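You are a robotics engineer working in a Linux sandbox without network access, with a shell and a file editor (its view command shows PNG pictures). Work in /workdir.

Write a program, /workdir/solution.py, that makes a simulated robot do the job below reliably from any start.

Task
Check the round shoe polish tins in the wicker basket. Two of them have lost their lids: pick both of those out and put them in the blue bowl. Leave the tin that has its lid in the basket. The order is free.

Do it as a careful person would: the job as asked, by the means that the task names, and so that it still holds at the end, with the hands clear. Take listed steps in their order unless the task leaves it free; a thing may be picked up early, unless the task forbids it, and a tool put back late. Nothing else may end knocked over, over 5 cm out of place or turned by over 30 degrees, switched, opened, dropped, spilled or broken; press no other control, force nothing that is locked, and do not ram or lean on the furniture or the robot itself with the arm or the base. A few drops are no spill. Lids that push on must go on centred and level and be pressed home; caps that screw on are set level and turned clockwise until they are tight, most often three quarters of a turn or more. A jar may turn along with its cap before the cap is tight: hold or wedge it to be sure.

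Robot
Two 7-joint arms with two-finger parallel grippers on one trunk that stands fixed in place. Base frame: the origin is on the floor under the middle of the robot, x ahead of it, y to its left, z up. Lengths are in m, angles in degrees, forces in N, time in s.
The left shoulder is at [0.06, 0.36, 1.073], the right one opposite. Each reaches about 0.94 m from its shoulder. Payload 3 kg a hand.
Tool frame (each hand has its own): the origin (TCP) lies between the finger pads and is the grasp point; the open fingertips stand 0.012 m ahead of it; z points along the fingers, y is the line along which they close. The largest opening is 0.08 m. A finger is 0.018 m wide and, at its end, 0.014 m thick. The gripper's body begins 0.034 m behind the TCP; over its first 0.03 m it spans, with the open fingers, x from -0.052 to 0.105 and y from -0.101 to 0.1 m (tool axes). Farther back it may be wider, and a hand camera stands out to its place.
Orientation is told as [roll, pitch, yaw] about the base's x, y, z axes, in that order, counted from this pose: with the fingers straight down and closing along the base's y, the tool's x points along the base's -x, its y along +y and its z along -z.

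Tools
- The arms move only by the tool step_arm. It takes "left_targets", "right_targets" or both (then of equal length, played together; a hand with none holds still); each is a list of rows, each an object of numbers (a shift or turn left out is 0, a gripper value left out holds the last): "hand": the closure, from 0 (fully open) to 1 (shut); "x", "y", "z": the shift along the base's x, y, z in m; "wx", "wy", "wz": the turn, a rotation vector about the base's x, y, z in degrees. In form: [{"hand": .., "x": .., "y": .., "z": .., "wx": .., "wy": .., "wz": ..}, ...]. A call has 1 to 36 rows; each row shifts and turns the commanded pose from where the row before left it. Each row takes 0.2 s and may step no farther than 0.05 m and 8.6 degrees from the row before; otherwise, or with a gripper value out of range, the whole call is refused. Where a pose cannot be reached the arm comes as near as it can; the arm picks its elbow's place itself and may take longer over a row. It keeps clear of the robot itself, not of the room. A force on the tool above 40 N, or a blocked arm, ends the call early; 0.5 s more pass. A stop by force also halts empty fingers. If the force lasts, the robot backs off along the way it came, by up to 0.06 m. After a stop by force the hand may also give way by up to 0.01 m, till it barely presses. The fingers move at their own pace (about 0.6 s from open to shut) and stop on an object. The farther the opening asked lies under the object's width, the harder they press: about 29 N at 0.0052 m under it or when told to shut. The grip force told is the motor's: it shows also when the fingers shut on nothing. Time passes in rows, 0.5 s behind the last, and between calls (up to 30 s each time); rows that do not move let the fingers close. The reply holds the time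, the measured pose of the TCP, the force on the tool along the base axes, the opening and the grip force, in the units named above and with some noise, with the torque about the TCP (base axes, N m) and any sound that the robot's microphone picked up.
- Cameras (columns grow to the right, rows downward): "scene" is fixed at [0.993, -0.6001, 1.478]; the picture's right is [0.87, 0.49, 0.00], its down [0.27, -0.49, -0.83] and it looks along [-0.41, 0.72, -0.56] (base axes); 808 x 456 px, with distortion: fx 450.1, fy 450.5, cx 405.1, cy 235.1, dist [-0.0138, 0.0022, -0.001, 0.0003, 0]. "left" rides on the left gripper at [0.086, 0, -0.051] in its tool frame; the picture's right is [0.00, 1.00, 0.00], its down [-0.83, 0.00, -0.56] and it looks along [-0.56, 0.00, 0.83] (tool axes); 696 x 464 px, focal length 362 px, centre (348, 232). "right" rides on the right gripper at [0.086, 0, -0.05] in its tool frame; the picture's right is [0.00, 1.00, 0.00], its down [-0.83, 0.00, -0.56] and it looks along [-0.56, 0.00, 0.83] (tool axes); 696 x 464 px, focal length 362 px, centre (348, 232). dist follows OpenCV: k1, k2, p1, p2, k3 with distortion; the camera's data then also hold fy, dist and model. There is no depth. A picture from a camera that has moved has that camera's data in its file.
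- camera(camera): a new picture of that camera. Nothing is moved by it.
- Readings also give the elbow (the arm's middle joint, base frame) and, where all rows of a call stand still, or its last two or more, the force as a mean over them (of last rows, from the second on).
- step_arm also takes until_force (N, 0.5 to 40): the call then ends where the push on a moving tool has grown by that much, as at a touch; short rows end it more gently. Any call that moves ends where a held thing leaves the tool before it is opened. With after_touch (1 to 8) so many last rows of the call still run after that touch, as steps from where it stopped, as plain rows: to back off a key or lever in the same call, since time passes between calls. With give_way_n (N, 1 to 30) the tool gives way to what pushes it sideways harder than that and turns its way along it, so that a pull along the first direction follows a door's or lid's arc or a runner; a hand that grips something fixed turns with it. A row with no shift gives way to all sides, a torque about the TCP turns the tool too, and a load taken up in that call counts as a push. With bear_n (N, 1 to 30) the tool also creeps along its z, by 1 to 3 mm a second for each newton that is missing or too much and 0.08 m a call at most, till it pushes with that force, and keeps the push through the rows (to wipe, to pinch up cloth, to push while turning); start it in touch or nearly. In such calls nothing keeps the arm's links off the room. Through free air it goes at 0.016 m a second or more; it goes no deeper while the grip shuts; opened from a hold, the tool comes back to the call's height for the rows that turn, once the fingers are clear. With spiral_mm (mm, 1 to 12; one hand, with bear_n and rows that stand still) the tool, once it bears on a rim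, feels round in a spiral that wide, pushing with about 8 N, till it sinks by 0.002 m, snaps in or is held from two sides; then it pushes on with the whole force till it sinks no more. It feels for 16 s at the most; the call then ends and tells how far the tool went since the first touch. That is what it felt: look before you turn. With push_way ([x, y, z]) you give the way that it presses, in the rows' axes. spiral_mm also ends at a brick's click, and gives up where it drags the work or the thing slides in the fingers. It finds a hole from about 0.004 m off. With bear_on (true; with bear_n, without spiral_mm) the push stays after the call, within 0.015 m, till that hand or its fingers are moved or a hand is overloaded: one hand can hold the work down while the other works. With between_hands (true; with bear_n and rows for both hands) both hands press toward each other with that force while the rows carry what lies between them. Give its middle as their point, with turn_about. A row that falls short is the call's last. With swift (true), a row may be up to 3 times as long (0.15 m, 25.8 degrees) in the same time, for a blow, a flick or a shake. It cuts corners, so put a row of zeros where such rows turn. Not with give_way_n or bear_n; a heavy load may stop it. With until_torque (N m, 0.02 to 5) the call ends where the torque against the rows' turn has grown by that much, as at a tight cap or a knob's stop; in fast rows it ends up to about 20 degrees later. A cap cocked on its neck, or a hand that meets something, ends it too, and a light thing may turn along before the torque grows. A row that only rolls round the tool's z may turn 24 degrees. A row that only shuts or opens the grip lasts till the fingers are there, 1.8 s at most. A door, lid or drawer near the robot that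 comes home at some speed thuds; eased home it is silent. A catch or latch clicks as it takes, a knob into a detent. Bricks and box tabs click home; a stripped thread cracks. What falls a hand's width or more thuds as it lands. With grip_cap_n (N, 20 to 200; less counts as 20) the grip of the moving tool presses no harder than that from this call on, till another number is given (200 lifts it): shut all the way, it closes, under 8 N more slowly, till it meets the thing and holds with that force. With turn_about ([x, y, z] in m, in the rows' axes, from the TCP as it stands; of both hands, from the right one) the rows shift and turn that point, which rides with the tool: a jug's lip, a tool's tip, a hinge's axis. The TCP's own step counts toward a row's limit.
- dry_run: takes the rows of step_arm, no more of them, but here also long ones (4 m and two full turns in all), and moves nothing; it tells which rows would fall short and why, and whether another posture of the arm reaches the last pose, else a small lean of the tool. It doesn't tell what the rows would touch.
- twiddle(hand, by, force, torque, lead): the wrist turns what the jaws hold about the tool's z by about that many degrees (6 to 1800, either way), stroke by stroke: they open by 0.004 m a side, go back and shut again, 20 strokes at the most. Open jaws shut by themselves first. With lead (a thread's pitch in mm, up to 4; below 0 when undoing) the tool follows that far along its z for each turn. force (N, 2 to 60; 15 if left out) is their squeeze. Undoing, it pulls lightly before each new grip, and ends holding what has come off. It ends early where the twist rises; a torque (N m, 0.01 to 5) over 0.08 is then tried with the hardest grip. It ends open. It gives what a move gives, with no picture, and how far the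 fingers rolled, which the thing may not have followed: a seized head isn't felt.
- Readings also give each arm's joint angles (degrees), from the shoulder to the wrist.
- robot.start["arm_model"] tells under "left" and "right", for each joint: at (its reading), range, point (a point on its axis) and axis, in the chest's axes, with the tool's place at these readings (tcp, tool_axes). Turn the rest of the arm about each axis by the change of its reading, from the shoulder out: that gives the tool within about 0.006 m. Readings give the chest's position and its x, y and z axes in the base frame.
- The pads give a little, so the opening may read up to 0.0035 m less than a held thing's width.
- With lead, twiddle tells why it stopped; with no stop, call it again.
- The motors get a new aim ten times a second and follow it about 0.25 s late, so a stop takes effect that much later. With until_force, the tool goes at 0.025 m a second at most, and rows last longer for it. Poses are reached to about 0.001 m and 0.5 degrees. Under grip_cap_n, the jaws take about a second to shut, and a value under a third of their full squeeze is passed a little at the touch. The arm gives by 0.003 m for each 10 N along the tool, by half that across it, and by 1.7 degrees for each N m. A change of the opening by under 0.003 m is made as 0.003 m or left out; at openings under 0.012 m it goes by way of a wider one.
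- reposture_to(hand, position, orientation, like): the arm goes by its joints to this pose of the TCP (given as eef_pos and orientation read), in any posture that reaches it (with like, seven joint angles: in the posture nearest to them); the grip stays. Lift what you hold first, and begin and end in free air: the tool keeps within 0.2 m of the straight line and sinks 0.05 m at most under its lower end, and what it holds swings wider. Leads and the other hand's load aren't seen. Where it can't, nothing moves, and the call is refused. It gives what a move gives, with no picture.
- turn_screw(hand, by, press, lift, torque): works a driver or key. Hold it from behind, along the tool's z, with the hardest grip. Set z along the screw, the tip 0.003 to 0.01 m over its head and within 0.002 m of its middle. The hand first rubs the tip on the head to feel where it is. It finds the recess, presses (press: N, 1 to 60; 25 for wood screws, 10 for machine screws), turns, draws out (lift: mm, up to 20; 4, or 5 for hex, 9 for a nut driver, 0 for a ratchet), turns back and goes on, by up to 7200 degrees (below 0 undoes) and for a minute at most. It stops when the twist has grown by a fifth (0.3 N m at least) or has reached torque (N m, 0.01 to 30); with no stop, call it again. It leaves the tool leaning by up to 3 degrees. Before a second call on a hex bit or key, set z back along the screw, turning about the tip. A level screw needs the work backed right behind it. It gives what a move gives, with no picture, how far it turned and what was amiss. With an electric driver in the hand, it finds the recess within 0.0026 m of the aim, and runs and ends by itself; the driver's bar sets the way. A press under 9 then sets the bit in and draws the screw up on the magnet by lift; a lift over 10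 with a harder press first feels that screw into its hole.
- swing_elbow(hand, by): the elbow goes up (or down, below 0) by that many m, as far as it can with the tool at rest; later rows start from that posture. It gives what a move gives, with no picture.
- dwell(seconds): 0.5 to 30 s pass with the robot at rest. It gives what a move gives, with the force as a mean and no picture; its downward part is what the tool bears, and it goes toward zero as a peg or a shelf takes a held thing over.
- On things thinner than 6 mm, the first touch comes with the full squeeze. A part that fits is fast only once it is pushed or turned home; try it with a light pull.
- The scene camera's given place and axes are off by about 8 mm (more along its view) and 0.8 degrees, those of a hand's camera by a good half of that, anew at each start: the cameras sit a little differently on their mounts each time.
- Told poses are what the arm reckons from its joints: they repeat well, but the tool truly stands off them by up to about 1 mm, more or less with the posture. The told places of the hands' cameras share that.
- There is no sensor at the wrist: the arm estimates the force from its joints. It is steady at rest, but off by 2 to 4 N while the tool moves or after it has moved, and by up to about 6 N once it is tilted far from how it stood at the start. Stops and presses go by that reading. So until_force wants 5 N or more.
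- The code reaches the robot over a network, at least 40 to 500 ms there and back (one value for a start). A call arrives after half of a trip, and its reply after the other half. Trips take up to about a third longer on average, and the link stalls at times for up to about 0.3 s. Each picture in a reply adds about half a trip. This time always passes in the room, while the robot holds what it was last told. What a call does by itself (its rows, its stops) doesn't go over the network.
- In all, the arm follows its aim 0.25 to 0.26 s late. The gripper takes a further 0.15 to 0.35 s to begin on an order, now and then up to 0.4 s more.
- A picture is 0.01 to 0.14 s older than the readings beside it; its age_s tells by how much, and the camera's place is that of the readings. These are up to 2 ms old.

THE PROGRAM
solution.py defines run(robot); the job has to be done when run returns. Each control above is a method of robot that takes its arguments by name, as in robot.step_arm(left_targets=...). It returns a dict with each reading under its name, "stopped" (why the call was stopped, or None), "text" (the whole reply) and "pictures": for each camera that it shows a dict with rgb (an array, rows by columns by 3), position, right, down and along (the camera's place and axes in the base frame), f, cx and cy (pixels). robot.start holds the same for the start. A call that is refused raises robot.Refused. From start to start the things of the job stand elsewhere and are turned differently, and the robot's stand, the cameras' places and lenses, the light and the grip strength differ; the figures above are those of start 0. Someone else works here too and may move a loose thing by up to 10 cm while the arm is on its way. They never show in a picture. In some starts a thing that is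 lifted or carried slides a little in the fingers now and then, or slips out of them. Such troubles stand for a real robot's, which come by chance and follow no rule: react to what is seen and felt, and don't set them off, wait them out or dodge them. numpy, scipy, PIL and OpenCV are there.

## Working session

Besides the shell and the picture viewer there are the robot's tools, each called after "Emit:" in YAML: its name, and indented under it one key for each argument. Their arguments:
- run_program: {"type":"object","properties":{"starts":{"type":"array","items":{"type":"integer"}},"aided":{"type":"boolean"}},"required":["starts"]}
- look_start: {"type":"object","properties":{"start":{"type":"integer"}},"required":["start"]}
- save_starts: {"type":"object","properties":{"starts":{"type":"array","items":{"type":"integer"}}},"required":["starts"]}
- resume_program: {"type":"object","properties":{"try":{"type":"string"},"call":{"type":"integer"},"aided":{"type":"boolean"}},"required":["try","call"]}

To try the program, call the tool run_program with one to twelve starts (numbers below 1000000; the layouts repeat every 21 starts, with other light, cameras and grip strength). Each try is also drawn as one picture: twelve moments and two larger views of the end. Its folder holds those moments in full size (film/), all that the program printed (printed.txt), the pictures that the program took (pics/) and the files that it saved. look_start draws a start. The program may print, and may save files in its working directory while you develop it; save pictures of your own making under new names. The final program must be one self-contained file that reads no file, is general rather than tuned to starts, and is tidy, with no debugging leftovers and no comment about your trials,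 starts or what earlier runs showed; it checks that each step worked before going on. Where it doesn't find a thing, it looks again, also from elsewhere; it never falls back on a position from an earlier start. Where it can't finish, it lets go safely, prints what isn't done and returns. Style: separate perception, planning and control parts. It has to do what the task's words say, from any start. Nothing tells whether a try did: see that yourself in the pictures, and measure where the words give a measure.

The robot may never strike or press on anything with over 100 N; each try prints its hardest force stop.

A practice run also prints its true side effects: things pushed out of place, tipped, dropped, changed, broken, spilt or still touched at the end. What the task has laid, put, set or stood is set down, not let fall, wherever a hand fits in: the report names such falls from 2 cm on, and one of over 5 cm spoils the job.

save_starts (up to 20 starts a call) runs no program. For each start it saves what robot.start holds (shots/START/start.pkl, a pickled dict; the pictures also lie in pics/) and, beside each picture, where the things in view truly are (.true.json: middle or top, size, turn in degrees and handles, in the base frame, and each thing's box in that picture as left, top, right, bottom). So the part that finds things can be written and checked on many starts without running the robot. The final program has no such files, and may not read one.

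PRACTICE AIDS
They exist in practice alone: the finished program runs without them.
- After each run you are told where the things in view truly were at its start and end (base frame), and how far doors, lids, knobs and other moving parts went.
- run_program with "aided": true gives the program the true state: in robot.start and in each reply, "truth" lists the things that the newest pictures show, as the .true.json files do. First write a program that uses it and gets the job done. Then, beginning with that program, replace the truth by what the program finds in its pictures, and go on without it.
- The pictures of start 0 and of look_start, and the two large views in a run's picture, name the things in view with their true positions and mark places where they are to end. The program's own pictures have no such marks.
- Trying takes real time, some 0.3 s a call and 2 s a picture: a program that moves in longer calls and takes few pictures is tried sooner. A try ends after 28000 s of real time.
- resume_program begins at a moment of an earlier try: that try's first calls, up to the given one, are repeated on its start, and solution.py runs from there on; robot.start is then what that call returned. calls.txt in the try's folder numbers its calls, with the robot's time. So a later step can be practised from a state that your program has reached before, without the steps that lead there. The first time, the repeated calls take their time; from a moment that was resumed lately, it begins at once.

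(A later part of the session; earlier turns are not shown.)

```bash
cd /workdir && ls && cat mk.sh && wc -l src/*.py && cat src/a_head.py src/b_perc.py
```

```text
__pycache__
dev
mk.sh
mont.py
pics
runs
shots
solution.py
src
src_v1
src_v2
src_v3
src_v4
src_v5
start0
summ.py
#!/bin/bash
cd /workdir; if [ "$1" = final ]; then cat src/*.py > solution.py; else cat src/*.py dev/wrap.py "$@" > solution.py; fi; python3 -m py_compile solution.py && echo built
  157 src/a_head.py
  307 src/b_perc.py
  118 src/c_world.py
  336 src/d_plan.py
  424 src/e_ctrl.py
 1342 total
"""Put the two lidless shoe polish tins from the wicker basket into the blue bowl.

The hand does not fit into the bowl, so a tin held across its diameter could only be dropped in.
The right hand therefore lifts each tin by its diameter and offers it over the basket to the left
hand, which takes it by its faces, stands it on its edge in the bowl and tips it over onto its base.
"""
from dataclasses import dataclass, replace
from functools import lru_cache
from itertools import product

import cv2
import numpy as np
from scipy.ndimage import map_coordinates
from scipy.spatial.transform import Rotation

UP = np.array([0.0, 0.0, 1.0])

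# The things of the job (m).
OPEN_TINS = 2
TIN_RADIUS, TIN_HEIGHT = 0.036, 0.020
BOWL_RADIUS, BOWL_HEIGHT, BOWL_FLOOR, BOWL_TAPER = 0.085, 0.111, 0.004, 0.24
BASKET_INSIDE = np.array([0.0745, 0.1145])
BASKET_RIM, BASKET_CORNER, BASKET_HEIGHT, BASKET_FLOOR = 0.005, 0.012, 0.045, 0.005
# Radius of each disc that is sought in the pictures, and by how many pixels blur widens it.
DISCS = {"polish": (0.0314, -1.0), "base": (0.036, -2.8), "lid": (0.0368, 0.0), "bowl": (BOWL_RADIUS, 0.0)}
MAP_CORNER, MAP_CELL, MAP_CELLS = np.array([0.2, -0.8]), 0.005, (200, 320)

# The hand, in its tool frame (m).
CAMERA_PLACE = np.array([0.0864, 0.0, -0.051])
CAMERA_AXES = np.array([[0.0, -0.8267, -0.5627], [1.0, 0.0, 0.0], [0.0, -0.5627, 0.8267]])
PAD_EDGES = np.array([[[0.009, 0.0495, 0.0076], [0.009, 0.0495, -0.0069]],
                      [[0.008, 0.0472, -0.0079], [-0.008, 0.0472, -0.0079]],
                      [[0.009, 0.0425, 0.0086], [0.009, 0.0485, 0.0086]]])
PAD_MIDDLE = np.array([0.009, 0.044, -0.002])
FINGERTIP, PALM, FULL_OPENING = 0.012, 0.034, 0.08
STRAIGHT_DOWN = np.diag([-1.0, 1.0, -1.0])

# The arms (m, radians).
SHOULDER = {"left": np.array([0.06, 0.36, 1.073]), "right": np.array([0.06, -0.36, 1.073])}
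SIDE = {"left": 1.0, "right": -1.0}
WRIST_BEHIND, WRIST_ASIDE, WRIST_REACH = 0.207, 0.088, 0.712
ROLL_MIDDLE, ROLL_RANGE = np.radians(45), np.radians(152)

# The way of working (m).
FACE_GRIP = 0.025       # from the tin's middle to the TCP of the hand that holds it by its faces
FACE_OPENING = 0.038    # of that hand as it comes to take the tin
FACE_APPROACH = 0.08    # from how far it comes
FACE_WAIT = 0.04        # where it waits for a last look at the tin
HANDS_APART = 0.022     # how near its TCP may come to the other hand's
STAND_RANGE = 0.034     # how far from the bowl's middle its fingers may go
STAND_LEAN = 0.14       # radians by which it leans a tin that it stands on another
TIP_OPENING = 0.031     # of that hand as it tips the standing tin over
TIP_PUSH = 0.044        # the sideways move that does so
SLIDE_OPENING = 0.05    # at which both fingertips rest on a tin's rim
MAX_ROWS, MAX_ROUNDS = 36, 60


def other(hand):
    return "left" if hand == "right" else "right"


def unit(vector):
    return vector / np.linalg.norm(vector, axis=-1, keepdims=True)


def turn(vector):
    """Rotation matrix of a rotation vector in radians."""
    return Rotation.from_rotvec(vector).as_matrix()


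def gap(a, b):
    """Horizontal distance between points."""
    return np.linalg.norm(np.asarray(a)[..., :2] - np.asarray(b)[..., :2], axis=-1)


def corner_distance(a, b):
    """Signed distance from the region in which both a and b are negative."""
    return np.hypot(np.maximum(a, 0), np.maximum(b, 0)) + np.minimum(np.maximum(a, b), 0)


def circle(centre, normal, radius, count=72):
    first = unit(np.cross(normal, [0.6, 0.8, 0.0]) + 1e-9)
    angles = np.linspace(0, 2 * np.pi, count, endpoint=False)[:, None]
    return centre + radius * (np.cos(angles) * first + np.sin(angles) * np.cross(normal, first))


def at_height(point, height):
    return np.array([point[0], point[1], height])


@dataclass(eq=False)
class Tin:
    face: str            # which face is seen: "polish", "base" or "lid"
    centre: np.ndarray
    normal: np.ndarray   # out of that face
    score: float = 0.0
    other_pose: tuple = None   # one picture leaves two choices of (centre, normal), till it is settled

    @property
    def tilt(self):
        return np.arccos(np.clip(self.normal[2], -1, 1))

    @property
    def is_level(self):
        return self.tilt < 0.05

    @property
    def half_height(self):
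        return TIN_RADIUS * np.sin(self.tilt) + TIN_HEIGHT / 2 * abs(self.normal[2])

    def distance(self, points):
        along = (points - self.centre) @ self.normal
        across = np.linalg.norm(np.cross(points - self.centre, self.normal), axis=-1)
        return corner_distance(across - TIN_RADIUS, np.abs(along) - TIN_HEIGHT / 2)

    def rims(self):
        return np.vstack([circle(self.centre + side * TIN_HEIGHT / 2 * self.normal, self.normal, TIN_RADIUS, 24)
                          for side in (-1, 1)])


@dataclass(eq=False)
class Basket:
    rim: np.ndarray      # middle of the rim
    yaw: float

    def beyond_wall(self, points):
        """Horizontal distance from the inner side of the wall, negative within the basket."""
        local = np.abs(((points - self.rim) @ turn(self.yaw * UP))[..., :2]) - BASKET_INSIDE + BASKET_CORNER
        return corner_distance(local[..., 0], local[..., 1]) - BASKET_CORNER

    def distance(self, points, outward=0.0):
        """Distance from the wall, taken as thicker by that much outward (inward, if negative)."""
        aside = np.abs(self.beyond_wall(points) - (BASKET_RIM + outward) / 2) - (BASKET_RIM + abs(outward)) / 2
        return corner_distance(aside, points[..., 2] - self.rim[2])


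@dataclass(eq=False)
class Bowl:
    rim: np.ndarray      # middle of the rim

    def distance(self, points):
        """Distance from the bowl, taken as a solid cone."""
        below = self.rim[2] - points[..., 2]
        return corner_distance(gap(points, self.rim) - BOWL_RADIUS + BOWL_TAPER * np.maximum(below, 0), -below)

    def holds(self, tin):
        return self.distance(tin.centre) < -0.01


@dataclass(eq=False)
class Hold:
    """A tin held by its diameter."""
    face: str            # the face toward the palm
    centre: np.ndarray   # in the tool frame
    droop: float         # angle by which its edge opposite the camera hangs away from the palm


# ------------------------------------------------------------------------------------------------
# Perception
# ------------------------------------------------------------------------------------------------

class View:
    """A hand camera's picture, with the camera's true seat on the hand taken into account."""

    def __init__(self, picture, seat=np.zeros(6)):
        told = np.column_stack([picture["right"], picture["down"], picture["along"]])
        self.tool_axes = told @ CAMERA_AXES.T
        self.tcp = picture["position"] - self.tool_axes @ CAMERA_PLACE
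        self.origin = picture["position"] + told @ seat[:3]
        self.axes = told @ turn(seat[3:])
        self.focal, self.middle = picture["f"], np.array([picture["cx"], picture["cy"]])
        rgb = cv2.GaussianBlur(picture["rgb"].astype(np.float32) / 255, (0, 0), 0.9)
        self.light = rgb.mean(2)
        red, green, blue = np.log(cv2.GaussianBlur(rgb, (0, 0), 0.9) + 0.04).transpose(2, 0, 1)
        self.warm, self.red, self.magenta = red - blue, red - green, red + blue - 2 * green
        texture = cv2.GaussianBlur(np.hypot(*np.gradient(np.log(self.light + 0.05))), (0, 0), 1.0)
        self.rough = self.warm + np.minimum(8 * texture, 0.5)   # low on plain metal only

    def project(self, points):
        local = (points - self.origin) @ self.axes
        return local[..., :2] / np.maximum(local[..., 2:], 1e-3) * self.focal + self.middle

    def rays(self, pixels):
        plane = (pixels - self.middle) / self.focal
        return unit(np.concatenate([plane, np.ones_like(plane[..., :1])], -1) @ self.axes.T)

    def shows(self, pixels, margin=3):
        return np.all((pixels >= margin) & (pixels < np.array(self.light.shape[::-1]) - margin), -1)

    def behind_fingers(self, points):
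        """Which of these points the open fingers hide."""
        eye, rays = (self.origin - self.tcp) @ self.tool_axes, (points - self.origin) @ self.tool_axes
        share = (PAD_MIDDLE[0] - eye[0]) / np.minimum(rays[:, 0], -1e-6)
        _, y, z = (eye + share[:, None] * rays).T
        return (share < 1) & (np.abs(np.abs(y) - PAD_MIDDLE[1]) < 0.013) & (z < FINGERTIP + 0.001)

    def outline(self, points, bleed=0.0):
        """Pixels and outward normals of a closed convex curve, widened by bleed pixels."""
        pixels = self.project(points)
        normals = unit((np.roll(pixels, -1, 0) - np.roll(pixels, 1, 0))[:, ::-1] * [1, -1] + 1e-9)
        normals *= np.sign(np.sum(normals * (pixels - pixels.mean(0))))
        return pixels + bleed * normals, normals

    def edge_channel(self, kind):
        """A channel that rises outward at the edge of that kind of disc, and the least rise per pixel."""
        if kind == "polish":
            return self.light - 0.2 * self.red, 0.01
        return (self.rough, 0.03) if kind == "base" else (self.warm, 0.02)


def sample(channel, pixels):
    return map_coordinates(channel, [pixels[..., 1], pixels[..., 0]], order=1, mode="nearest")


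def fit_outline(outline, view, channel, rise, guess, spread, reaches, tolerance=0.9):
    """Move a model's outline onto the nearest places where the channel rises outward.

    Returns the model's parameters and the share of the outline that lies within tolerance of such an edge.
    """
    guess, spread = np.array(guess, float), np.array(spread, float)
    values = guess.copy()
    for reach in reaches:
        pixels, normals = outline(values)
        steps = np.arange(-reach - 1, reach + 1.01, 0.25)
        profiles = sample(channel, pixels[:, None] + steps[:, None] * normals[:, None])
        slopes = (profiles[:, 8:] - profiles[:, :-8]) / 2
        best = slopes.argmax(1)
        found = view.shows(pixels) & (slopes.max(1) > rise) & (best > 0) & (best < slopes.shape[1] - 1)
        offsets = steps[4:-4][best]
        jacobian = np.column_stack([np.sum((outline(values + 0.01 * change)[0] - pixels) * normals, 1) * 100
                                    for change in np.diag(spread)])
        step = np.zeros(len(values))
        for scale in (reach, reach / 3, 0.8, 0.5):
            weights = found / (1 + ((offsets - jacobian @ step) / scale) ** 2)
            step = np.linalg.solve(jacobian.T @ (weights[:, None] * jacobian) + np.eye(len(values)),
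                                   jacobian.T @ (weights * offsets) - (values - guess) / spread)
        values += step * spread
    return values, float(np.mean(found & (np.abs(offsets - jacobian @ step) < tolerance)))


def find_camera_seat(picture):
    """Shift and turn of a hand camera on its mount, from the pads of the open fingers."""
    view = View(picture)
    edges = (np.concatenate([PAD_EDGES, PAD_EDGES * [1, -1, 1]]) - CAMERA_PLACE) @ CAMERA_AXES
    pads = (np.repeat([PAD_MIDDLE, PAD_MIDDLE * [1, -1, 1]], 3, 0) - CAMERA_PLACE) @ CAMERA_AXES
    points = np.linspace(edges[:, 0], edges[:, 1], 12, axis=1).reshape(-1, 3)

    def pixels_of(local):
        return local[..., :2] / local[..., 2:] * view.focal + view.middle

    ends = pixels_of(edges)
    normals = unit((ends[:, 1] - ends[:, 0])[:, ::-1] * [1, -1])
    normals *= np.sign(np.sum((ends.mean(1) - pixels_of(pads)) * normals, 1))[:, None]
    normals = np.repeat(normals, 12, 0)
    shifts = np.mgrid[-13:14, -13:14, -20:21].reshape(3, -1).T / 1000
    shade = cv2.GaussianBlur(np.log(view.light + 0.05), (0, 0), 1.8)
    down, right = np.gradient(shade)
    votes = sum(sample(np.clip(right * normal[0] + down * normal[1], -0.1, 0.12), pixels_of(point - shifts))
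                for point, normal in zip(points[::2], normals[::2]))
    return fit_outline(lambda seat: (pixels_of((points - seat[:3]) @ turn(seat[3:])), normals), view, view.light,
                       0.012, [*shifts[votes.argmax()], 0, 0, 0], [0.005] * 3 + [0.001, 0.001, 0.004], (5, 3, 2))


def round_patches(channel, levels):
    """Contours of the nearly elliptic patches in which the channel exceeds one of the levels."""
    seen = []
    for level in levels:
        mask = cv2.morphologyEx((channel > level).astype(np.uint8), cv2.MORPH_OPEN, np.ones((5, 5), np.uint8))
        for contour in cv2.findContours(mask, cv2.RETR_LIST, cv2.CHAIN_APPROX_NONE)[0]:
            area = cv2.contourArea(contour)
            if area < 500:
                continue
            (u, v), (width, height), _ = cv2.fitEllipse(contour)
            shape = np.array([u, v, width, height])
            full = area > 0.88 * cv2.contourArea(cv2.convexHull(contour))
            if (full and abs(area / (np.pi * width * height / 4) - 1) < 0.08 and width > 0.2 * height
                    and all(np.abs(shape - other).max() > 0.06 * height for other in seen)):
                seen.append(shape)
                yield contour[:, 0].astype(float)


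def circle_poses(view, contour, radius):
    """Both poses (centre, normal) of a circle of that radius that has this contour in the picture."""
    x, y = ((contour - view.middle) / view.focal).T
    a, b, c, d, e, f = np.linalg.svd(np.column_stack([x * x, x * y, y * y, x, y, x ** 0]), False)[2][-1]
    cone = np.array([[a, b / 2, d / 2], [b / 2, c, e / 2], [d / 2, e / 2, f]])
    (low, mid, high), vectors = np.linalg.eigh(-np.sign(np.linalg.det(cone)) * cone)
    if mid <= 0:
        return
    along, across = vectors[:, 0] * np.sign(vectors[2, 0]), vectors[:, 2]
    g, h = np.sqrt((high - mid) / (high - low)), np.sqrt((mid - low) / (high - low))
    for side in (1, -1):
        centre = radius / np.sqrt(-high * low) * (side * g * low * across + h * high * along)
        yield view.origin + view.axes @ centre, view.axes @ -(side * g * across + h * along)


def fit_disc(view, kind, centre, normal, level):
    """Refine a disc's pose on the picture's edges; a level one keeps its normal."""
    radius, bleed = DISCS[kind]
    tangents = circle(np.zeros(3), normal, 1.0, 4)[:2]

    def normal_of(values):
        return normal if level else unit(normal + values[3:] @ tangents)

    size = radius * view.focal / np.linalg.norm(centre - view.origin)
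    values, support = fit_outline(lambda v: view.outline(circle(v[:3], normal_of(v), radius), bleed),
                                  view, *view.edge_channel(kind), [*centre] + [0, 0] * (not level),
                                  [0.01] * 3 + [0.2] * 2 * (not level), (int(3 + size / 10), 4, 3, 2),
                                  max(0.9, size / 65))
    return values[:3], normal_of(values), support


def level_votes(view, channel, middle, span, shapes, soft):
    """For each level outline and each place on the plane through middle: how well the channel rises across it.

    Returns the places and one map of votes for each shape.
    """
    cell = 0.002
    steps = np.arange(-span, span, cell / 2)
    places = middle + np.stack([*np.meshgrid(steps, steps, indexing="ij"), np.zeros((len(steps),) * 2)], -1)
    pixels = view.project(places).astype(np.float32)
    flat = cv2.GaussianBlur(cv2.remap(channel, pixels, None, cv2.INTER_LINEAR, borderMode=cv2.BORDER_REPLICATE),
                            (0, 0), 1.5)[::2, ::2]
    slope = np.stack(np.gradient(flat))
    slope *= view.shows(pixels[::2, ::2]) / (np.linalg.norm(slope, axis=0) + soft)
    maps = []
    for shape in shapes:
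        normals = unit(np.cross(np.roll(shape, -1, 0) - np.roll(shape, 1, 0), UP))
        size = int(np.abs(shape).max() / cell) + 2
        kernels = np.zeros((2 * size + 1, 2 * size + 1, 2), np.float32)
        np.add.at(kernels, tuple((np.round(shape[:, :2] / cell).astype(int) + size).T), normals[:, :2] / len(shape))
        maps.append(sum(cv2.filter2D(slope[k], -1, kernels[..., k], borderType=cv2.BORDER_CONSTANT) for k in (0, 1)))
    return places[::2, ::2], np.array(maps)


def level_circles(view, channel, height, radius, soft, least):
    """Centres of level circles of that radius at that height, best first."""
    middle = at_height(view.origin + 0.3 * view.axes[:, 2], height)
    places, (votes,) = level_votes(view, channel, middle, 0.4, [circle(np.zeros(3), UP, radius, 240)], soft)
    peaks = (votes > least) & (votes == cv2.dilate(votes, np.ones((15, 15), np.uint8)))
    return places[peaks][np.argsort(-votes[peaks])[:8]]


def face_kind(view, centre, normal, radius):
    """What a disc looks like: dark red polish, a plain metal base, a printed lid or none of them."""
    inner = np.concatenate([circle(centre, normal, share * radius, 36) for share in (0.2, 0.5, 0.8)])
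    inner = view.project(inner[~view.behind_fingers(inner)])
    inner = inner[view.shows(inner)]
    if len(inner) < 60:
        return None
    dark, light, bright = np.percentile(sample(view.light, inner), [15, 50, 85])
    warm, red, magenta = (np.median(sample(channel, inner)) for channel in (view.warm, view.red, view.magenta))
    rings = view.project(np.array([circle(centre, normal, share * radius) for share in (1.03, 1.08, 1.2)]))
    if red > 0.1 and magenta > 0.04 or red > 0.2 and magenta > np.median(sample(view.magenta, rings[2])) + 0.12:
        return "polish" if np.median(sample(view.light, rings[:2]).max(0)) > 1.15 * light else None
    if -0.7 < warm < 0.3 and abs(magenta) < 0.2 and np.median(sample(view.warm, rings[2])) > warm + 0.2:
        return "lid" if bright > 2.4 * dark else "base" if light > 0.15 else None
    return None


def read_tin(view, face, centre, normal=None):
    """The tin with a face at about this pose (level, if no normal is given), if the picture bears that out."""
    radius = DISCS[face][0]
    level = normal is None
    normal = UP if level else normal
    if face_kind(view, centre, normal, radius) != face:
        return None
    centre, normal, support = fit_disc(view, face, centre, normal, level)
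    poses = sorted(circle_poses(view, view.project(circle(centre, normal, radius)), radius), key=lambda p: -p[1][2])
    if not poses:
        return None
    if not level:
        centre, normal = poses[0]
        if normal[2] > np.cos(np.radians(9)):
            return read_tin(view, face, centre)
    least = 0.7 if not level else 0.35 if face == "lid" else 0.5
    if support < least or face_kind(view, centre, normal, radius) != face:
        return None
    steeper = poses[1][0] - poses[1][1] * TIN_HEIGHT / 2, poses[1][1]
    return Tin(face, centre - normal * TIN_HEIGHT / 2, normal, support, steeper)


def find_tins(view, table):
    """All tins that the picture shows on or near the table, best supported first."""
    top = table + TIN_HEIGHT + BASKET_FLOOR / 2
    found = [read_tin(view, "polish", centre)
             for centre in level_circles(view, -view.magenta, top, DISCS["polish"][0], 0.03, 0.2)]
    found += [read_tin(view, face, centre) for centre in level_circles(view, view.warm, top, TIN_RADIUS, 0.05, 0.2)
              for face in ("base", "lid")]
    for channel, levels, face in ((view.magenta, np.arange(-0.1, 0.35, 0.05), "polish"),
                                  (-np.log(view.light + 0.02), np.arange(0.7, 2.5, 0.2), "polish"),
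                                  (-view.rough, np.arange(-0.8, 0.0, 0.1), "base")):
        for contour in round_patches(channel, levels):
            pose = next(circle_poses(view, contour, DISCS[face][0]), None)
            found.append(pose and read_tin(view, face, *pose))
    tins = []
    for tin in sorted(filter(None, found), key=lambda tin: -tin.score):
        ray = unit(tin.centre - view.origin)
        if (-0.005 < tin.centre[2] - table < 0.07
                and all(np.linalg.norm(np.cross(kept.centre - view.origin, ray)) > 0.02 for kept in tins)):
            lies_flat = tin.is_level and tin.centre[2] - table < 0.027
            tins.append(replace(tin, other_pose=None) if lies_flat else tin)
    return tins


def find_bowl(view, heights):
    """The blue bowl, with its rim sought at these heights, or None."""
    best, best_support = None, 0.4
    for height in heights:
        for centre in level_circles(view, view.warm, height, BOWL_RADIUS, 0.03, 0.15)[:3]:
            inner = view.project(circle(centre, UP, 0.85 * BOWL_RADIUS))
            inner = inner[view.shows(inner)]
            if len(inner) > 30 and np.median(sample(view.warm, inner)) < -0.2:
                rim, _, support = fit_disc(view, "bowl", centre, UP, True)
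                if support > best_support and abs(rim[2] - height) < 0.025:
                    best, best_support = Bowl(rim), support
    return best


def basket_outline(x, y, z, yaw):
    """Inner edge of the basket's rim, anticlockwise."""
    angles = np.linspace(0, np.pi / 2, 4)[:, None]
    bend = BASKET_CORNER * np.hstack([np.cos(angles), np.sin(angles)]) + BASKET_INSIDE - BASKET_CORNER
    quarter = np.vstack([np.linspace([BASKET_INSIDE[0], 0], bend[0], 22)[1:-1], bend,
                         np.linspace(bend[-1], [0, BASKET_INSIDE[1]], 14)[1:-1]])
    half = np.vstack([quarter, quarter[::-1] * [-1, 1]])
    return np.pad(np.vstack([half, -half]), ((0, 0), (0, 1))) @ turn(yaw * UP).T + [x, y, z]


def find_basket(view, near, table, yaws):
    """The basket around that point, from the step between its shaded wall and its pale rim, or None."""
    def outline(values):
        points = basket_outline(*values[:2], table + BASKET_HEIGHT, values[2])
        outward = np.cross(np.roll(points, -1, 0) - np.roll(points, 1, 0), UP)
        inner_side_shows = np.sum(outward * (points - view.origin), 1) > 0
        return view.project(points - BASKET_RIM * UP * inner_side_shows[:, None]), view.outline(points)[1]

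    shade = np.log(view.light + 0.05)
    middle = at_height(near, table + BASKET_HEIGHT - BASKET_RIM / 2)
    places, votes = level_votes(view, shade, middle, 0.26, [basket_outline(0, 0, 0, yaw) for yaw in yaws], 0.05)
    which, *place = np.unravel_index(votes.argmax(), votes.shape)
    values, support = fit_outline(outline, view, shade, 0.015, [*places[tuple(place)][:2], yaws[which]],
                                  [0.005, 0.005, 0.03], (7, 4, 3))
    if votes.max() < 0.3 or support < 0.25 or view.shows(outline(values)[0]).mean() < 0.7:
        return None
    return Basket(at_height(values, table + BASKET_HEIGHT), values[2])


def find_seat_in_hand(view, hold):
    """How a tin that is held by its diameter sits between the fingers now."""
    radius, bleed = DISCS[hold.face]

    def outline(values):
        normal = view.tool_axes @ [-np.sin(values[2]), 0, -np.cos(values[2])]
        centre = view.tcp + view.tool_axes @ [values[0], 0, values[1]]
        return view.outline(circle(centre + normal * TIN_HEIGHT / 2, normal, radius, 120), bleed)

    guesses = hold.centre[::2] - np.outer([0, 0.006, 0.012], view.tool_axes[2, ::2])   # it may have slid down
    values, support = max((fit_outline(outline, view, *view.edge_channel(hold.face), [*guess, hold.droop],
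                                       [0.003, 0.003, 0.1], (22, 10, 4, 3)) for guess in guesses),
                          key=lambda fit: fit[1])
    return replace(hold, centre=np.array([values[0], 0, values[1]]), droop=values[2]) if support > 0.3 else hold
```

```bash
cd /workdir && cat src/c_world.py src/d_plan.py
```

```text
class World:
    """What the pictures so far tell about the table, the bowl, the basket and the tins."""

    def __init__(self):
        self.table = self.bowl = self.basket = self.lidded = None
        self.loose = []          # lidless tins outside the bowl
        self.in_bowl = []        # tins last seen in the bowl, with centres relative to its rim
        self.bowl_count = 0      # how many have been laid or seen in it
        self.tumbled = False     # once a tin has fallen, it may lie base up
        self.bare = np.zeros(MAP_CELLS, bool)   # where the table's top has been seen

    def measure_table(self, view):
        """Find the bowl at whatever height it stands; its rim tells the height of the table."""
        bowl = find_bowl(view, np.arange(0.75, view.origin[2] - 0.1, 0.02))
        if bowl:
            self.bowl, self.table = bowl, bowl.rim[2] - BOWL_HEIGHT
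        return bowl is not None

    def update_bowl(self, view):
        bowl = find_bowl(view, [self.table + BOWL_HEIGHT])
        if bowl:
            self.bowl = Bowl(at_height(bowl.rim, self.table + BOWL_HEIGHT))
        return bowl is not None

    def update(self, view):
        """Take in a picture. Returns the loose tins that it shows."""
        self.update_bowl(view)
        tins = find_tins(view, self.table)
        if gap(view.origin, self.bowl.rim) < BOWL_RADIUS + 0.02:
            self.update_contents([tin for tin in tins if self.bowl.holds(tin)])
        tins = [self.without_glare(tin) for tin in tins if not self.bowl.holds(tin)]
        self.update_basket(view, tins)
        if self.basket:
            self.update_bare(view)
            self.update_lidded(view, [tin for tin in tins if tin.face == "lid"])
        seen = [self.merge(tin) for tin in tins if tin.face == "polish" or tin.face == "base" and self.tumbled
                and not (self.lidded and np.linalg.norm(tin.centre - self.lidded.centre) < 0.025)]
        self.loose = seen + [old for old in self.loose if all(gap(old.centre, new.centre) > 0.055 for new in seen)]
        return seen

    def update_contents(self, tins):
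        """Note the tins seen in the bowl; a level one that lies a layer up hides another."""
        self.in_bowl = [replace(tin, centre=tin.centre - self.bowl.rim) for tin in tins] or self.in_bowl
        stacked = any(tin.centre[2] - tin.half_height > self.table + BOWL_FLOOR + 0.012 for tin in tins)
        self.bowl_count = max(self.bowl_count, len(tins), 2 * stacked)

    def update_basket(self, view, tins):
        if self.basket:
            basket = find_basket(view, self.basket.rim, self.table, self.basket.yaw + np.radians(np.arange(-9, 10, 3)))
            if basket and (not self.lidded or basket.beyond_wall(self.lidded.centre) < -0.025):
                self.basket = basket
        elif tins:
            middle = np.median([tin.centre for tin in tins], 0)
            self.basket = find_basket(view, middle, self.table, np.radians(np.arange(-90, 90, 3)))

    def update_bare(self, view):
        """Map the places, seen from above, that have the colour of the table's top on either side of the basket."""
        places = at_height(MAP_CORNER, self.table) + MAP_CELL * np.moveaxis(np.indices((*MAP_CELLS, 1))[..., 0], 0, -1)
        pixels = view.project(places)
        seen = view.shows(pixels) & (gap(places, view.origin) < 1.3 * (view.origin[2] - self.table))
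        seen &= self.basket.beyond_wall(places) > 0
        seen[seen] = self.in_sight(view, places[seen])
        beside = seen & (np.abs(places[..., 0] - self.basket.rim[0] - 0.04) < 0.05)
        if beside.sum() > 500:
            warm, magenta = sample(view.warm, pixels), sample(view.magenta, pixels)
            self.bare |= seen & (warm > np.percentile(warm[beside], 70) - 0.2) & (magenta < 0)

    def update_lidded(self, view, lids):
        for lid in lids:
            top = lid.centre + TIN_HEIGHT / 2 * UP - view.origin
            height = self.table + BASKET_FLOOR + TIN_HEIGHT + 0.003
            centre = view.origin + top * (height - view.origin[2]) / top[2] - TIN_HEIGHT / 2 * UP
            if np.linalg.norm(centre - lid.centre) < 0.02 and self.basket.beyond_wall(centre) < -0.02:
                self.lidded = replace(lid, centre=centre)
                return

    def known_as(self, tin):
        return next((old for old in self.loose if np.linalg.norm(old.centre - tin.centre) < 0.025), None)

    def without_glare(self, tin):
        """Polish that mirrors a lamp looks like metal, so a tin that has shown its polish keeps that face."""
        old = self.known_as(tin)
        if old and old.face == "polish" and tin.face != "polish":
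            return replace(old, centre=at_height(tin.centre, old.centre[2]))
        return tin

    def merge(self, tin):
        """Settle which way a leaning tin faces, by comparing with what an earlier picture showed."""
        old = self.known_as(tin)
        if not (old and tin.other_pose):
            return tin
        earlier = [old.normal] + ([old.other_pose[1]] if old.other_pose else [])
        poses = [(tin.centre, tin.normal), tin.other_pose]
        misfits = [min(np.linalg.norm(normal - known) for known in earlier) for _, normal in poses]
        if min(misfits) < 0.2 and max(misfits) > 2 * min(misfits) + 0.1:
            centre, normal = poses[int(np.argmin(misfits))]
            return replace(tin, centre=centre, normal=normal, other_pose=None)
        return tin

    def floor_at(self, point):
        return self.table + BASKET_FLOOR * bool(self.basket.beyond_wall(point) < 0)

    def in_sight(self, view, points):
        """Which of these points neither the bowl nor the basket's wall hides from the camera."""
        rays = np.linspace(points, view.origin, 70)[1:]
        return ((self.bowl.distance(rays) > 0) & (self.basket.distance(rays) > 0.003)).all(0)

    def is_bare(self, points):
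        """Whether these places are known to be the basket's floor or bare wood."""
        cells = np.clip(np.round((points[:, :2] - MAP_CORNER) / MAP_CELL), 0, np.array(MAP_CELLS) - 1).astype(int)
        return self.bare[tuple(cells.T)] | (self.basket.beyond_wall(points) < 0)

    def clearance(self, points, but=None):
        """Distance of each point from the bowl, the basket's wall and the tins other than that one."""
        things = [self.bowl, self.basket, self.lidded] + self.loose
        return np.min([thing.distance(points) for thing in things if thing and thing is not but], 0)


# ------------------------------------------------------------------------------------------------
# Planning
# ------------------------------------------------------------------------------------------------

def attitude(yaw, pitch=0.0):
    """Tool axes: straight down, turned by yaw, then pitched about the closing line (camera up, if positive)."""
    return turn(yaw * UP) @ STRAIGHT_DOWN @ turn([0, pitch, 0])


def heading(hand, point):
    return np.arctan2(*(point - SHOULDER[hand])[1::-1])


def wrap(angle):
    return (angle + np.pi) % (2 * np.pi) - np.pi


def reach_margin(hand, position, axes):
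    """How much farther the arm could stretch at that pose; negative if it is out of reach."""
    x, y, z = (SHOULDER[hand] - position) @ axes + [0, 0, WRIST_BEHIND]
    if abs(wrap(np.arctan2(y, x) + SIDE[hand] * ROLL_MIDDLE)) > ROLL_RANGE:
        return -1.0
    return WRIST_REACH - np.hypot(np.hypot(x, y) - WRIST_ASIDE, z)


def within_reach(hand, position, axes):
    """That pose, drawn toward the shoulder by as little as the arm's reach asks."""
    inward = unit((SHOULDER[hand] - position) * [1, 1, 0])
    places = position + np.arange(0, 0.06, 0.003)[:, None] * inward
    return next((place for place in places if reach_margin(hand, place, axes) > 0.002), position), axes


def lean_and_yaw(hand, position, axes):
    """An attitude as a lean (rotation vector) and a yaw that stays within the wrist's range when interpolated."""
    pivot = np.cross(-UP, axes[:, 2])
    lean = unit(pivot + 1e-12) * np.arctan2(np.linalg.norm(pivot), -axes[2, 2])
    upright = turn(-lean) @ axes @ STRAIGHT_DOWN
    middle = heading(hand, position) - SIDE[hand] * ROLL_MIDDLE
    return np.append(lean, middle + wrap(np.arctan2(upright[1, 0], upright[0, 0]) - middle))


def path_rows(hand, path, step):
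    """Rows for step_arm that lead from the first pose through the others, by at most step in each."""
    rows, last = [], path[0]
    for goal in path[1:]:
        start, end = (np.append(pose[0], lean_and_yaw(hand, *pose)) for pose in (last, goal))
        angle = np.linalg.norm(end[3:6] - start[3:6]) + abs(end[6] - start[6])
        count = int(np.ceil(max(np.linalg.norm(end[:3] - start[:3]) / step, angle / np.radians(8)) - 0.02))
        for values in np.linspace(start, end, count + 1)[1:]:
            pose = values[:3], turn(values[3:6]) @ attitude(values[6])
            change = [*(pose[0] - last[0]), *Rotation.from_matrix(pose[1] @ last[1].T).as_rotvec(degrees=True)]
            rows.append(dict(zip(("x", "y", "z", "wx", "wy", "wz"), map(float, change))))
            last = pose
    return rows


def park_pose(hand):
    return SHOULDER[hand] + [0.42, 0.04 * SIDE[hand], 0.13], attitude(0.0)


def view_pose(hand, target, height, yaw, ahead=0.4):
    """A pose whose camera stands that high over the target and sees it, or None if it is out of reach."""
    for pitch in np.radians([0, -10, -20]):
        axes = attitude(yaw, pitch)
        camera = target + height * (UP + np.tan(np.arctan(ahead) - pitch) * attitude(yaw)[:, 0])
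        position = camera - axes @ CAMERA_PLACE
        if reach_margin(hand, position, axes) > 0.005:
            return position, axes
    return None


def search_places(world, likeliest):
    """Places at which to look for a loose tin, each with a yaw to look from, the likeliest first."""
    basket, bowl = world.basket.rim, at_height(world.bowl.rim, world.basket.rim[2])
    line = unit(bowl - basket)
    places = [basket, (basket + bowl) / 2, bowl - 0.13 * line, bowl + 0.14 * line, basket - 0.2 * line,
              bowl + 0.3 * line]
    for yaw, place in product((0.0, 1.3, -1.2, 2.6), places if likeliest is None else [likeliest] + places):
        yield at_height(place, world.table), yaw if place[1] < 0.05 else -yaw


@lru_cache
def hand_points(opening=FULL_OPENING):
    """Points on the surface of the hand that may touch something, in the tool frame."""
    profile = ((FINGERTIP, 0.009, 0.014), (0.002, 0.009, 0.014), (-0.007, 0.009, 0.015), (-0.016, 0.011, 0.021),
               (-0.025, 0.011, 0.025), (-PALM, 0.011, 0.027))
    fingers = [(x, side * (opening / 2 + y), z) for z, half_width, thickness in profile
               for x in (-half_width, 0.0, half_width) for y in (0.0, thickness) for side in (-1, 1)]
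    body = [(x, y, z) for x in (-0.052, 0.035) for y in np.linspace(-0.1, 0.1, 9) for z in (-PALM, -0.065, -0.1)]
    camera = [(x, y, z) for x, z in ((0.105, -0.038), (0.105, -0.07), (0.085, -0.05)) for y in (-0.035, 0.0, 0.035)]
    return np.array(fingers + body + camera)


def hand_clearance(world, position, axes, way=UP, but=None, opening=FULL_OPENING):
    """Least distance of the hand from anything, as it comes to that pose against the direction way."""
    points = position + hand_points(opening) @ axes.T
    swept = points + np.array([0, 0.012, 0.025, 0.045, 0.08])[:, None, None] * way
    far_side = -0.025 * np.sign(world.basket.beyond_wall(position))   # so that no finger straddles the wall
    return min(world.clearance(swept, but).min(), world.basket.distance(swept, far_side).min(),
               points[:, 2].min() - world.floor_at(position) + 0.006)


@dataclass(eq=False)
class Grip:
    """Where a hand goes for a tin, and what for.

    It takes the tin by its diameter to "offer" it to the other hand, to "relay" it to a better place or to
    "drag" it into the open; or it rests its fingertips on the tin's rim to "slide" it there.
    """
    hand: str
    tin: Tin
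    axes: np.ndarray
    offset: float        # of the fingers from the tin's middle, along the tool's x
    purpose: str
    cost: float = 0.0
    shift: np.ndarray = None   # of a drag or a slide

    @property
    def lifts(self):
        return self.purpose in ("offer", "relay")

    @property
    def opening(self):
        return SLIDE_OPENING if self.purpose == "slide" else FULL_OPENING

    @property
    def position(self):
        rise = 0.004 + 0.006 * abs(self.axes[2, 0])
        if self.purpose == "slide":
            rise = (TIN_HEIGHT / 2 + np.abs(self.tin.normal @ self.axes) @ [0.008, 0, FINGERTIP]) / self.tin.normal[2]
        rise = max(rise, self.tin.half_height - PALM + 0.002)
        return self.tin.centre + rise * UP + self.offset * self.axes[:, 0] * [1, 1, 0]

    @property
    def way_out(self):
        return UP if self.lifts else -self.axes[:, 2]

    def pose_at(self, height):
        """The pose at that height on the hand's way in."""
        return self.position + (height - self.position[2]) * self.way_out / self.way_out[2], self.axes

    def clearance(self, world, itself, shift=0.0):
        return hand_clearance(world, self.position + shift, self.axes, self.way_out, itself, self.opening)

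    @property
    def hold(self):
        x, _, z = self.tin.normal @ self.axes
        return Hold(self.tin.face, (self.tin.centre - self.position) @ self.axes, np.arctan2(-x, -z))


def room_around(world, tin, centre):
    """Free space round a level tin if it lay there; the hand needs more of it beside the tall bowl."""
    rim = circle(centre, UP, TIN_RADIUS, 24)
    return min(world.clearance(rim, tin).min(), gap(centre, world.bowl.rim) - BOWL_RADIUS - 0.06)


def freeing_shifts(world, tin):
    """Shifts that would draw a hemmed-in tin to where two fingers have more room beside it, the best first."""
    centre = at_height(tin.centre, world.floor_at(tin.centre) + TIN_HEIGHT / 2)

    def worth(shift):
        beside = world.clearance(circle(centre + shift, UP, 0.048, 24), tin).reshape(2, -1).min(0).max()
        return min(beside, 0.03) + min(room_around(world, tin, centre + shift), 0.035) - 0.15 * np.linalg.norm(shift)

    def clearance(shift):
        return world.clearance(circle(centre + shift, UP, TIN_RADIUS, 24), tin).min()

    def is_supported(shift):
        rim = circle(centre + shift, UP, 0.04, 16)
        return (world.floor_at(centre + shift) == world.floor_at(centre)
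                and np.mean(world.is_bare(rim) | (gap(rim, centre) < 0.042)) > 0.85)

    least_worth, least_clearance = worth(np.zeros(3)) + 0.008, min(clearance(0), 0) - 0.002
    shifts = np.vstack([circle(np.zeros(3), UP, length, 24) for length in (0.02, 0.035, 0.05, 0.07)])
    return [shift for shift in sorted(shifts, key=worth, reverse=True)
            if worth(shift) > least_worth and min(clearance(shift / 2), clearance(shift)) > least_clearance
            and is_supported(shift)][:12]


def grip_choices(world, tin):
    """Grips on a tin that an arm may reach: from all sides on a level one, across the slope on a leaning one."""
    free_above = gap(tin.centre, world.bowl.rim) > BOWL_RADIUS + TIN_RADIUS + 0.004
    kinds = list(product((0, -0.006, 0.006), ["relay" if free_above else "drag"]))
    if tin.is_level:
        yaws = np.radians(np.arange(-180, 180, 7.5))
        kinds += [(-0.014, "drag"), (0.014, "drag"), (0, "slide"), (-0.018, "slide"), (0.018, "slide")]
    else:
        yaws = np.arctan2(*tin.normal[1::-1]) + np.array([0, np.pi])
        kinds += [(0, "slide")] * int(tin.tilt < 0.9)
    for hand, yaw, pitch in product(SIDE, yaws, np.radians([0, -5, -12, -20, -30, 10, 20, 30])):
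        axes = attitude(yaw, pitch)
        twist = abs(wrap(yaw - heading(hand, tin.centre)))
        for offset, purpose in kinds if reach_margin(hand, tin.centre, axes) > -0.02 else ():
            grip = Grip(hand, tin, axes, offset, purpose)
            if purpose == "relay" and hand == "right" and -0.1 < grip.hold.droop < 0.55:
                grip.purpose = "offer"
            grip.cost = ({"offer": 0, "slide": 5, "relay": 10, "drag": 14}[grip.purpose] + 150 * abs(offset)
                         + 6 * abs(pitch) + 0.3 * twist + 2 * max(twist - 1.6, 0))
            yield grip


def risk_of(world, grip, failures):
    """What a grip costs beyond its own: for little room, for unknown things under it and for being like failed ones."""
    if reach_margin(grip.hand, grip.position + 0.03 * grip.way_out, grip.axes) < 0.001:
        return np.inf
    clearance = grip.clearance(world, grip.tin)
    if clearance < -0.002:
        return np.inf
    risk = 150 * max(0.014 - clearance, 0) + 2500 * max(0.0045 - clearance, 0)
    risk += 3 * np.sum(~world.is_bare(grip.position + np.outer([-0.65, 0.65], grip.opening * grip.axes[:, 1])))
    for failed in failures:
        if gap(failed.tin.centre, grip.tin.centre) < 0.008:
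            same_side, same_line, _ = np.maximum(np.sum(grip.axes * failed.axes, 0), [0, -1, 0]) ** 12
            risk += 3 * (same_side + same_line + (grip.purpose == failed.purpose))
    return risk


def plan_grip(world, failures):
    """The best next grip on any loose tin, or None."""
    shifts = {tin: freeing_shifts(world, tin) for tin in world.loose if not tin.other_pose}
    best, best_cost = None, np.inf
    for grip in sorted((grip for tin in shifts for grip in grip_choices(world, tin)), key=lambda grip: grip.cost):
        if grip.cost >= best_cost:
            break
        cost = grip.cost + risk_of(world, grip, failures)
        if cost < best_cost and not grip.lifts:
            grip.shift = next((shift for shift in shifts[grip.tin] if grip.clearance(world, grip.tin, shift) > 0
                               and reach_margin(grip.hand, grip.position + shift, grip.axes) > 0), None)
        if cost < best_cost and (grip.lifts or grip.shift is not None):
            best, best_cost = grip, cost
    return best


def resting_places(world, near):
    """Free places for a level tin that the right hand reaches from above, the best first."""
    places = []
    for x, y in product(np.arange(-0.15, 0.16, 0.0125), np.arange(-0.45, 0.3, 0.0125)):
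        centre = at_height(near + [x, y, 0], world.floor_at(near + [x, y, 0]) + TIN_HEIGHT / 2)
        if reach_margin("right", centre, attitude(heading("right", centre), -0.2)) > 0.01:
            room = room_around(world, None, centre)
            if room > 0.008:
                places.append((np.hypot(x, y) - 8 * min(room, 0.035), centre))
    for _, centre in sorted(places, key=lambda place: place[0]):
        if world.is_bare(np.vstack([circle(centre, UP, radius, 12) for radius in (0.02, 0.04, 0.065)])).sum() >= 35:
            yield centre


def plan_rest(world, hand, hold, near):
    """The pose at which a hand sets its tin down, as level as it can, or None."""
    level = -np.clip(hold.droop, -0.5, 0.35)
    for centre, pitch in product(resting_places(world, near), (level, level / 2, 0.0, -0.17, -0.35)):
        tilt = abs(hold.droop + pitch)
        lift = TIN_RADIUS * np.sin(tilt) + TIN_HEIGHT / 2 * (abs(np.cos(tilt)) - 1)
        for twist in sorted(np.radians(np.arange(-105, 106, 15)), key=abs):
            axes = attitude(heading(hand, centre) + twist, pitch)
            position = centre + lift * UP - axes @ hold.centre
            if reach_margin(hand, position, axes) > 0 and hand_clearance(world, position, axes) > 0.004:
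                return position, axes
    return None


def taking_path(giver, giver_axes, hold, distances):
    """The left hand's poses at these distances from its grip on a tin's faces, opposite the right hand's camera."""
    edge = giver_axes @ [-np.cos(hold.droop), 0, np.sin(hold.droop)]
    normal = giver_axes @ [-np.sin(hold.droop), 0, -np.cos(hold.droop)]
    position = giver + giver_axes @ hold.centre + max(FACE_GRIP, hold.centre[0] + HANDS_APART) * edge
    axes = np.column_stack([np.cross(normal, edge), -normal, -edge])
    return [(position + distance * edge, axes) for distance in distances]


def lowest_free_height(world, place, points):
    """How low these points may be held over that place, with some allowance for a bowl that has been moved."""
    for height in world.basket.rim[2] + 0.015 - points[:, 2].min() + np.arange(0, 0.075, 0.005):
        held = at_height(place, height) + points
        near_bowl = gap(held, world.bowl.rim) < BOWL_RADIUS + 0.05
        if world.clearance(held).min() > 0.012 and np.all(held[near_bowl, 2] > world.bowl.rim[2] + 0.012):
            break
    return height


def plan_offer(world, hold):
    """The right hand's pose for the handover: low over the basket, which catches a tin that slips."""
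    best, best_cost = None, np.inf
    toward = unit(at_height([0.6, 0.1], 0) - world.basket.rim * [1, 1, 0])
    for yaw, lean in product(np.radians(np.arange(70, 121, 10)), np.radians([45, 55])):
        axes = attitude(yaw, -lean)
        giver = -axes @ hold.centre
        takers = taking_path(giver, axes, hold, (0, FACE_WAIT, FACE_APPROACH))
        points = np.vstack([place + hand_points() @ own.T for place, own in [(giver, axes)] + takers] + [-0.04 * UP])
        for distance in np.arange(0.01, 0.3, 0.01):
            place = world.basket.rim + distance * toward
            centre = at_height(place, lowest_free_height(world, place, points))
            if (reach_margin("right", centre + giver, axes) > 0.012
                    and all(reach_margin("left", centre + place, own) > 0.015 for place, own in takers[:2])):
                cost = distance + 0.03 * abs(yaw - np.pi / 2) + 0.15 * abs(lean - np.pi / 4 - hold.droop)
                if cost < best_cost:
                    best, best_cost = (centre + giver, axes), cost
                break
    return best


def plan_carry(start, offer, hold):
    """The right hand's poses up to the offer; it holds the tin level as far as it reaches that way."""
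    level = attitude(lean_and_yaw("right", *offer)[3], -np.clip(hold.droop, 0, 0.5))
    stages = [(point, level) for point in np.linspace(offer[0], start, 20)
              if reach_margin("right", point, level) > 0.008]
    return stages[:1] + [offer]


def height_of_contents(world):
    """How high the things in the bowl reach; a tin that was not seen there may stand on its edge."""
    tops = [world.bowl.rim[2] + tin.centre[2] + tin.half_height for tin in world.in_bowl]
    return max(tops, default=world.table + BOWL_FLOOR + 2 * TIN_RADIUS * bool(world.bowl_count))


def plan_stand(world, face, attempt):
    """Where the left hand stands its tin on edge in the bowl, and the push that tips it over onto its base.

    On a tin that lies there, it stands well within that one's edge and leans the way it is to fall.
    """
    rim = world.bowl.rim
    for pitch in np.radians([0, 5, 10, 15, 20]):
        axes = attitude(0.0, -pitch)
        if reach_margin("left", rim, axes) > 0.004:
            break
    tip = axes[:, 1] * (1 if face == "polish" else -1)
    across = np.cross(UP, tip)
    along, aside, height = -STAND_RANGE, 0.0, 0.002 - PALM + 0.05 * np.sin(pitch)
    if world.bowl_count:
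        lying = world.in_bowl[0].centre if world.in_bowl else np.zeros(3)
        along, aside, height = lying @ tip - 0.02, np.clip(lying @ across, -0.015, 0.015), height + 0.012
        axes = turn(STAND_LEAN * across) @ axes
    along = np.clip(along + (0, 0.025, -0.02)[attempt % 3], -STAND_RANGE, 0.015)
    return rim + along * tip + aside * across + height * UP, axes, min(TIP_PUSH, STAND_RANGE - along) * tip
```

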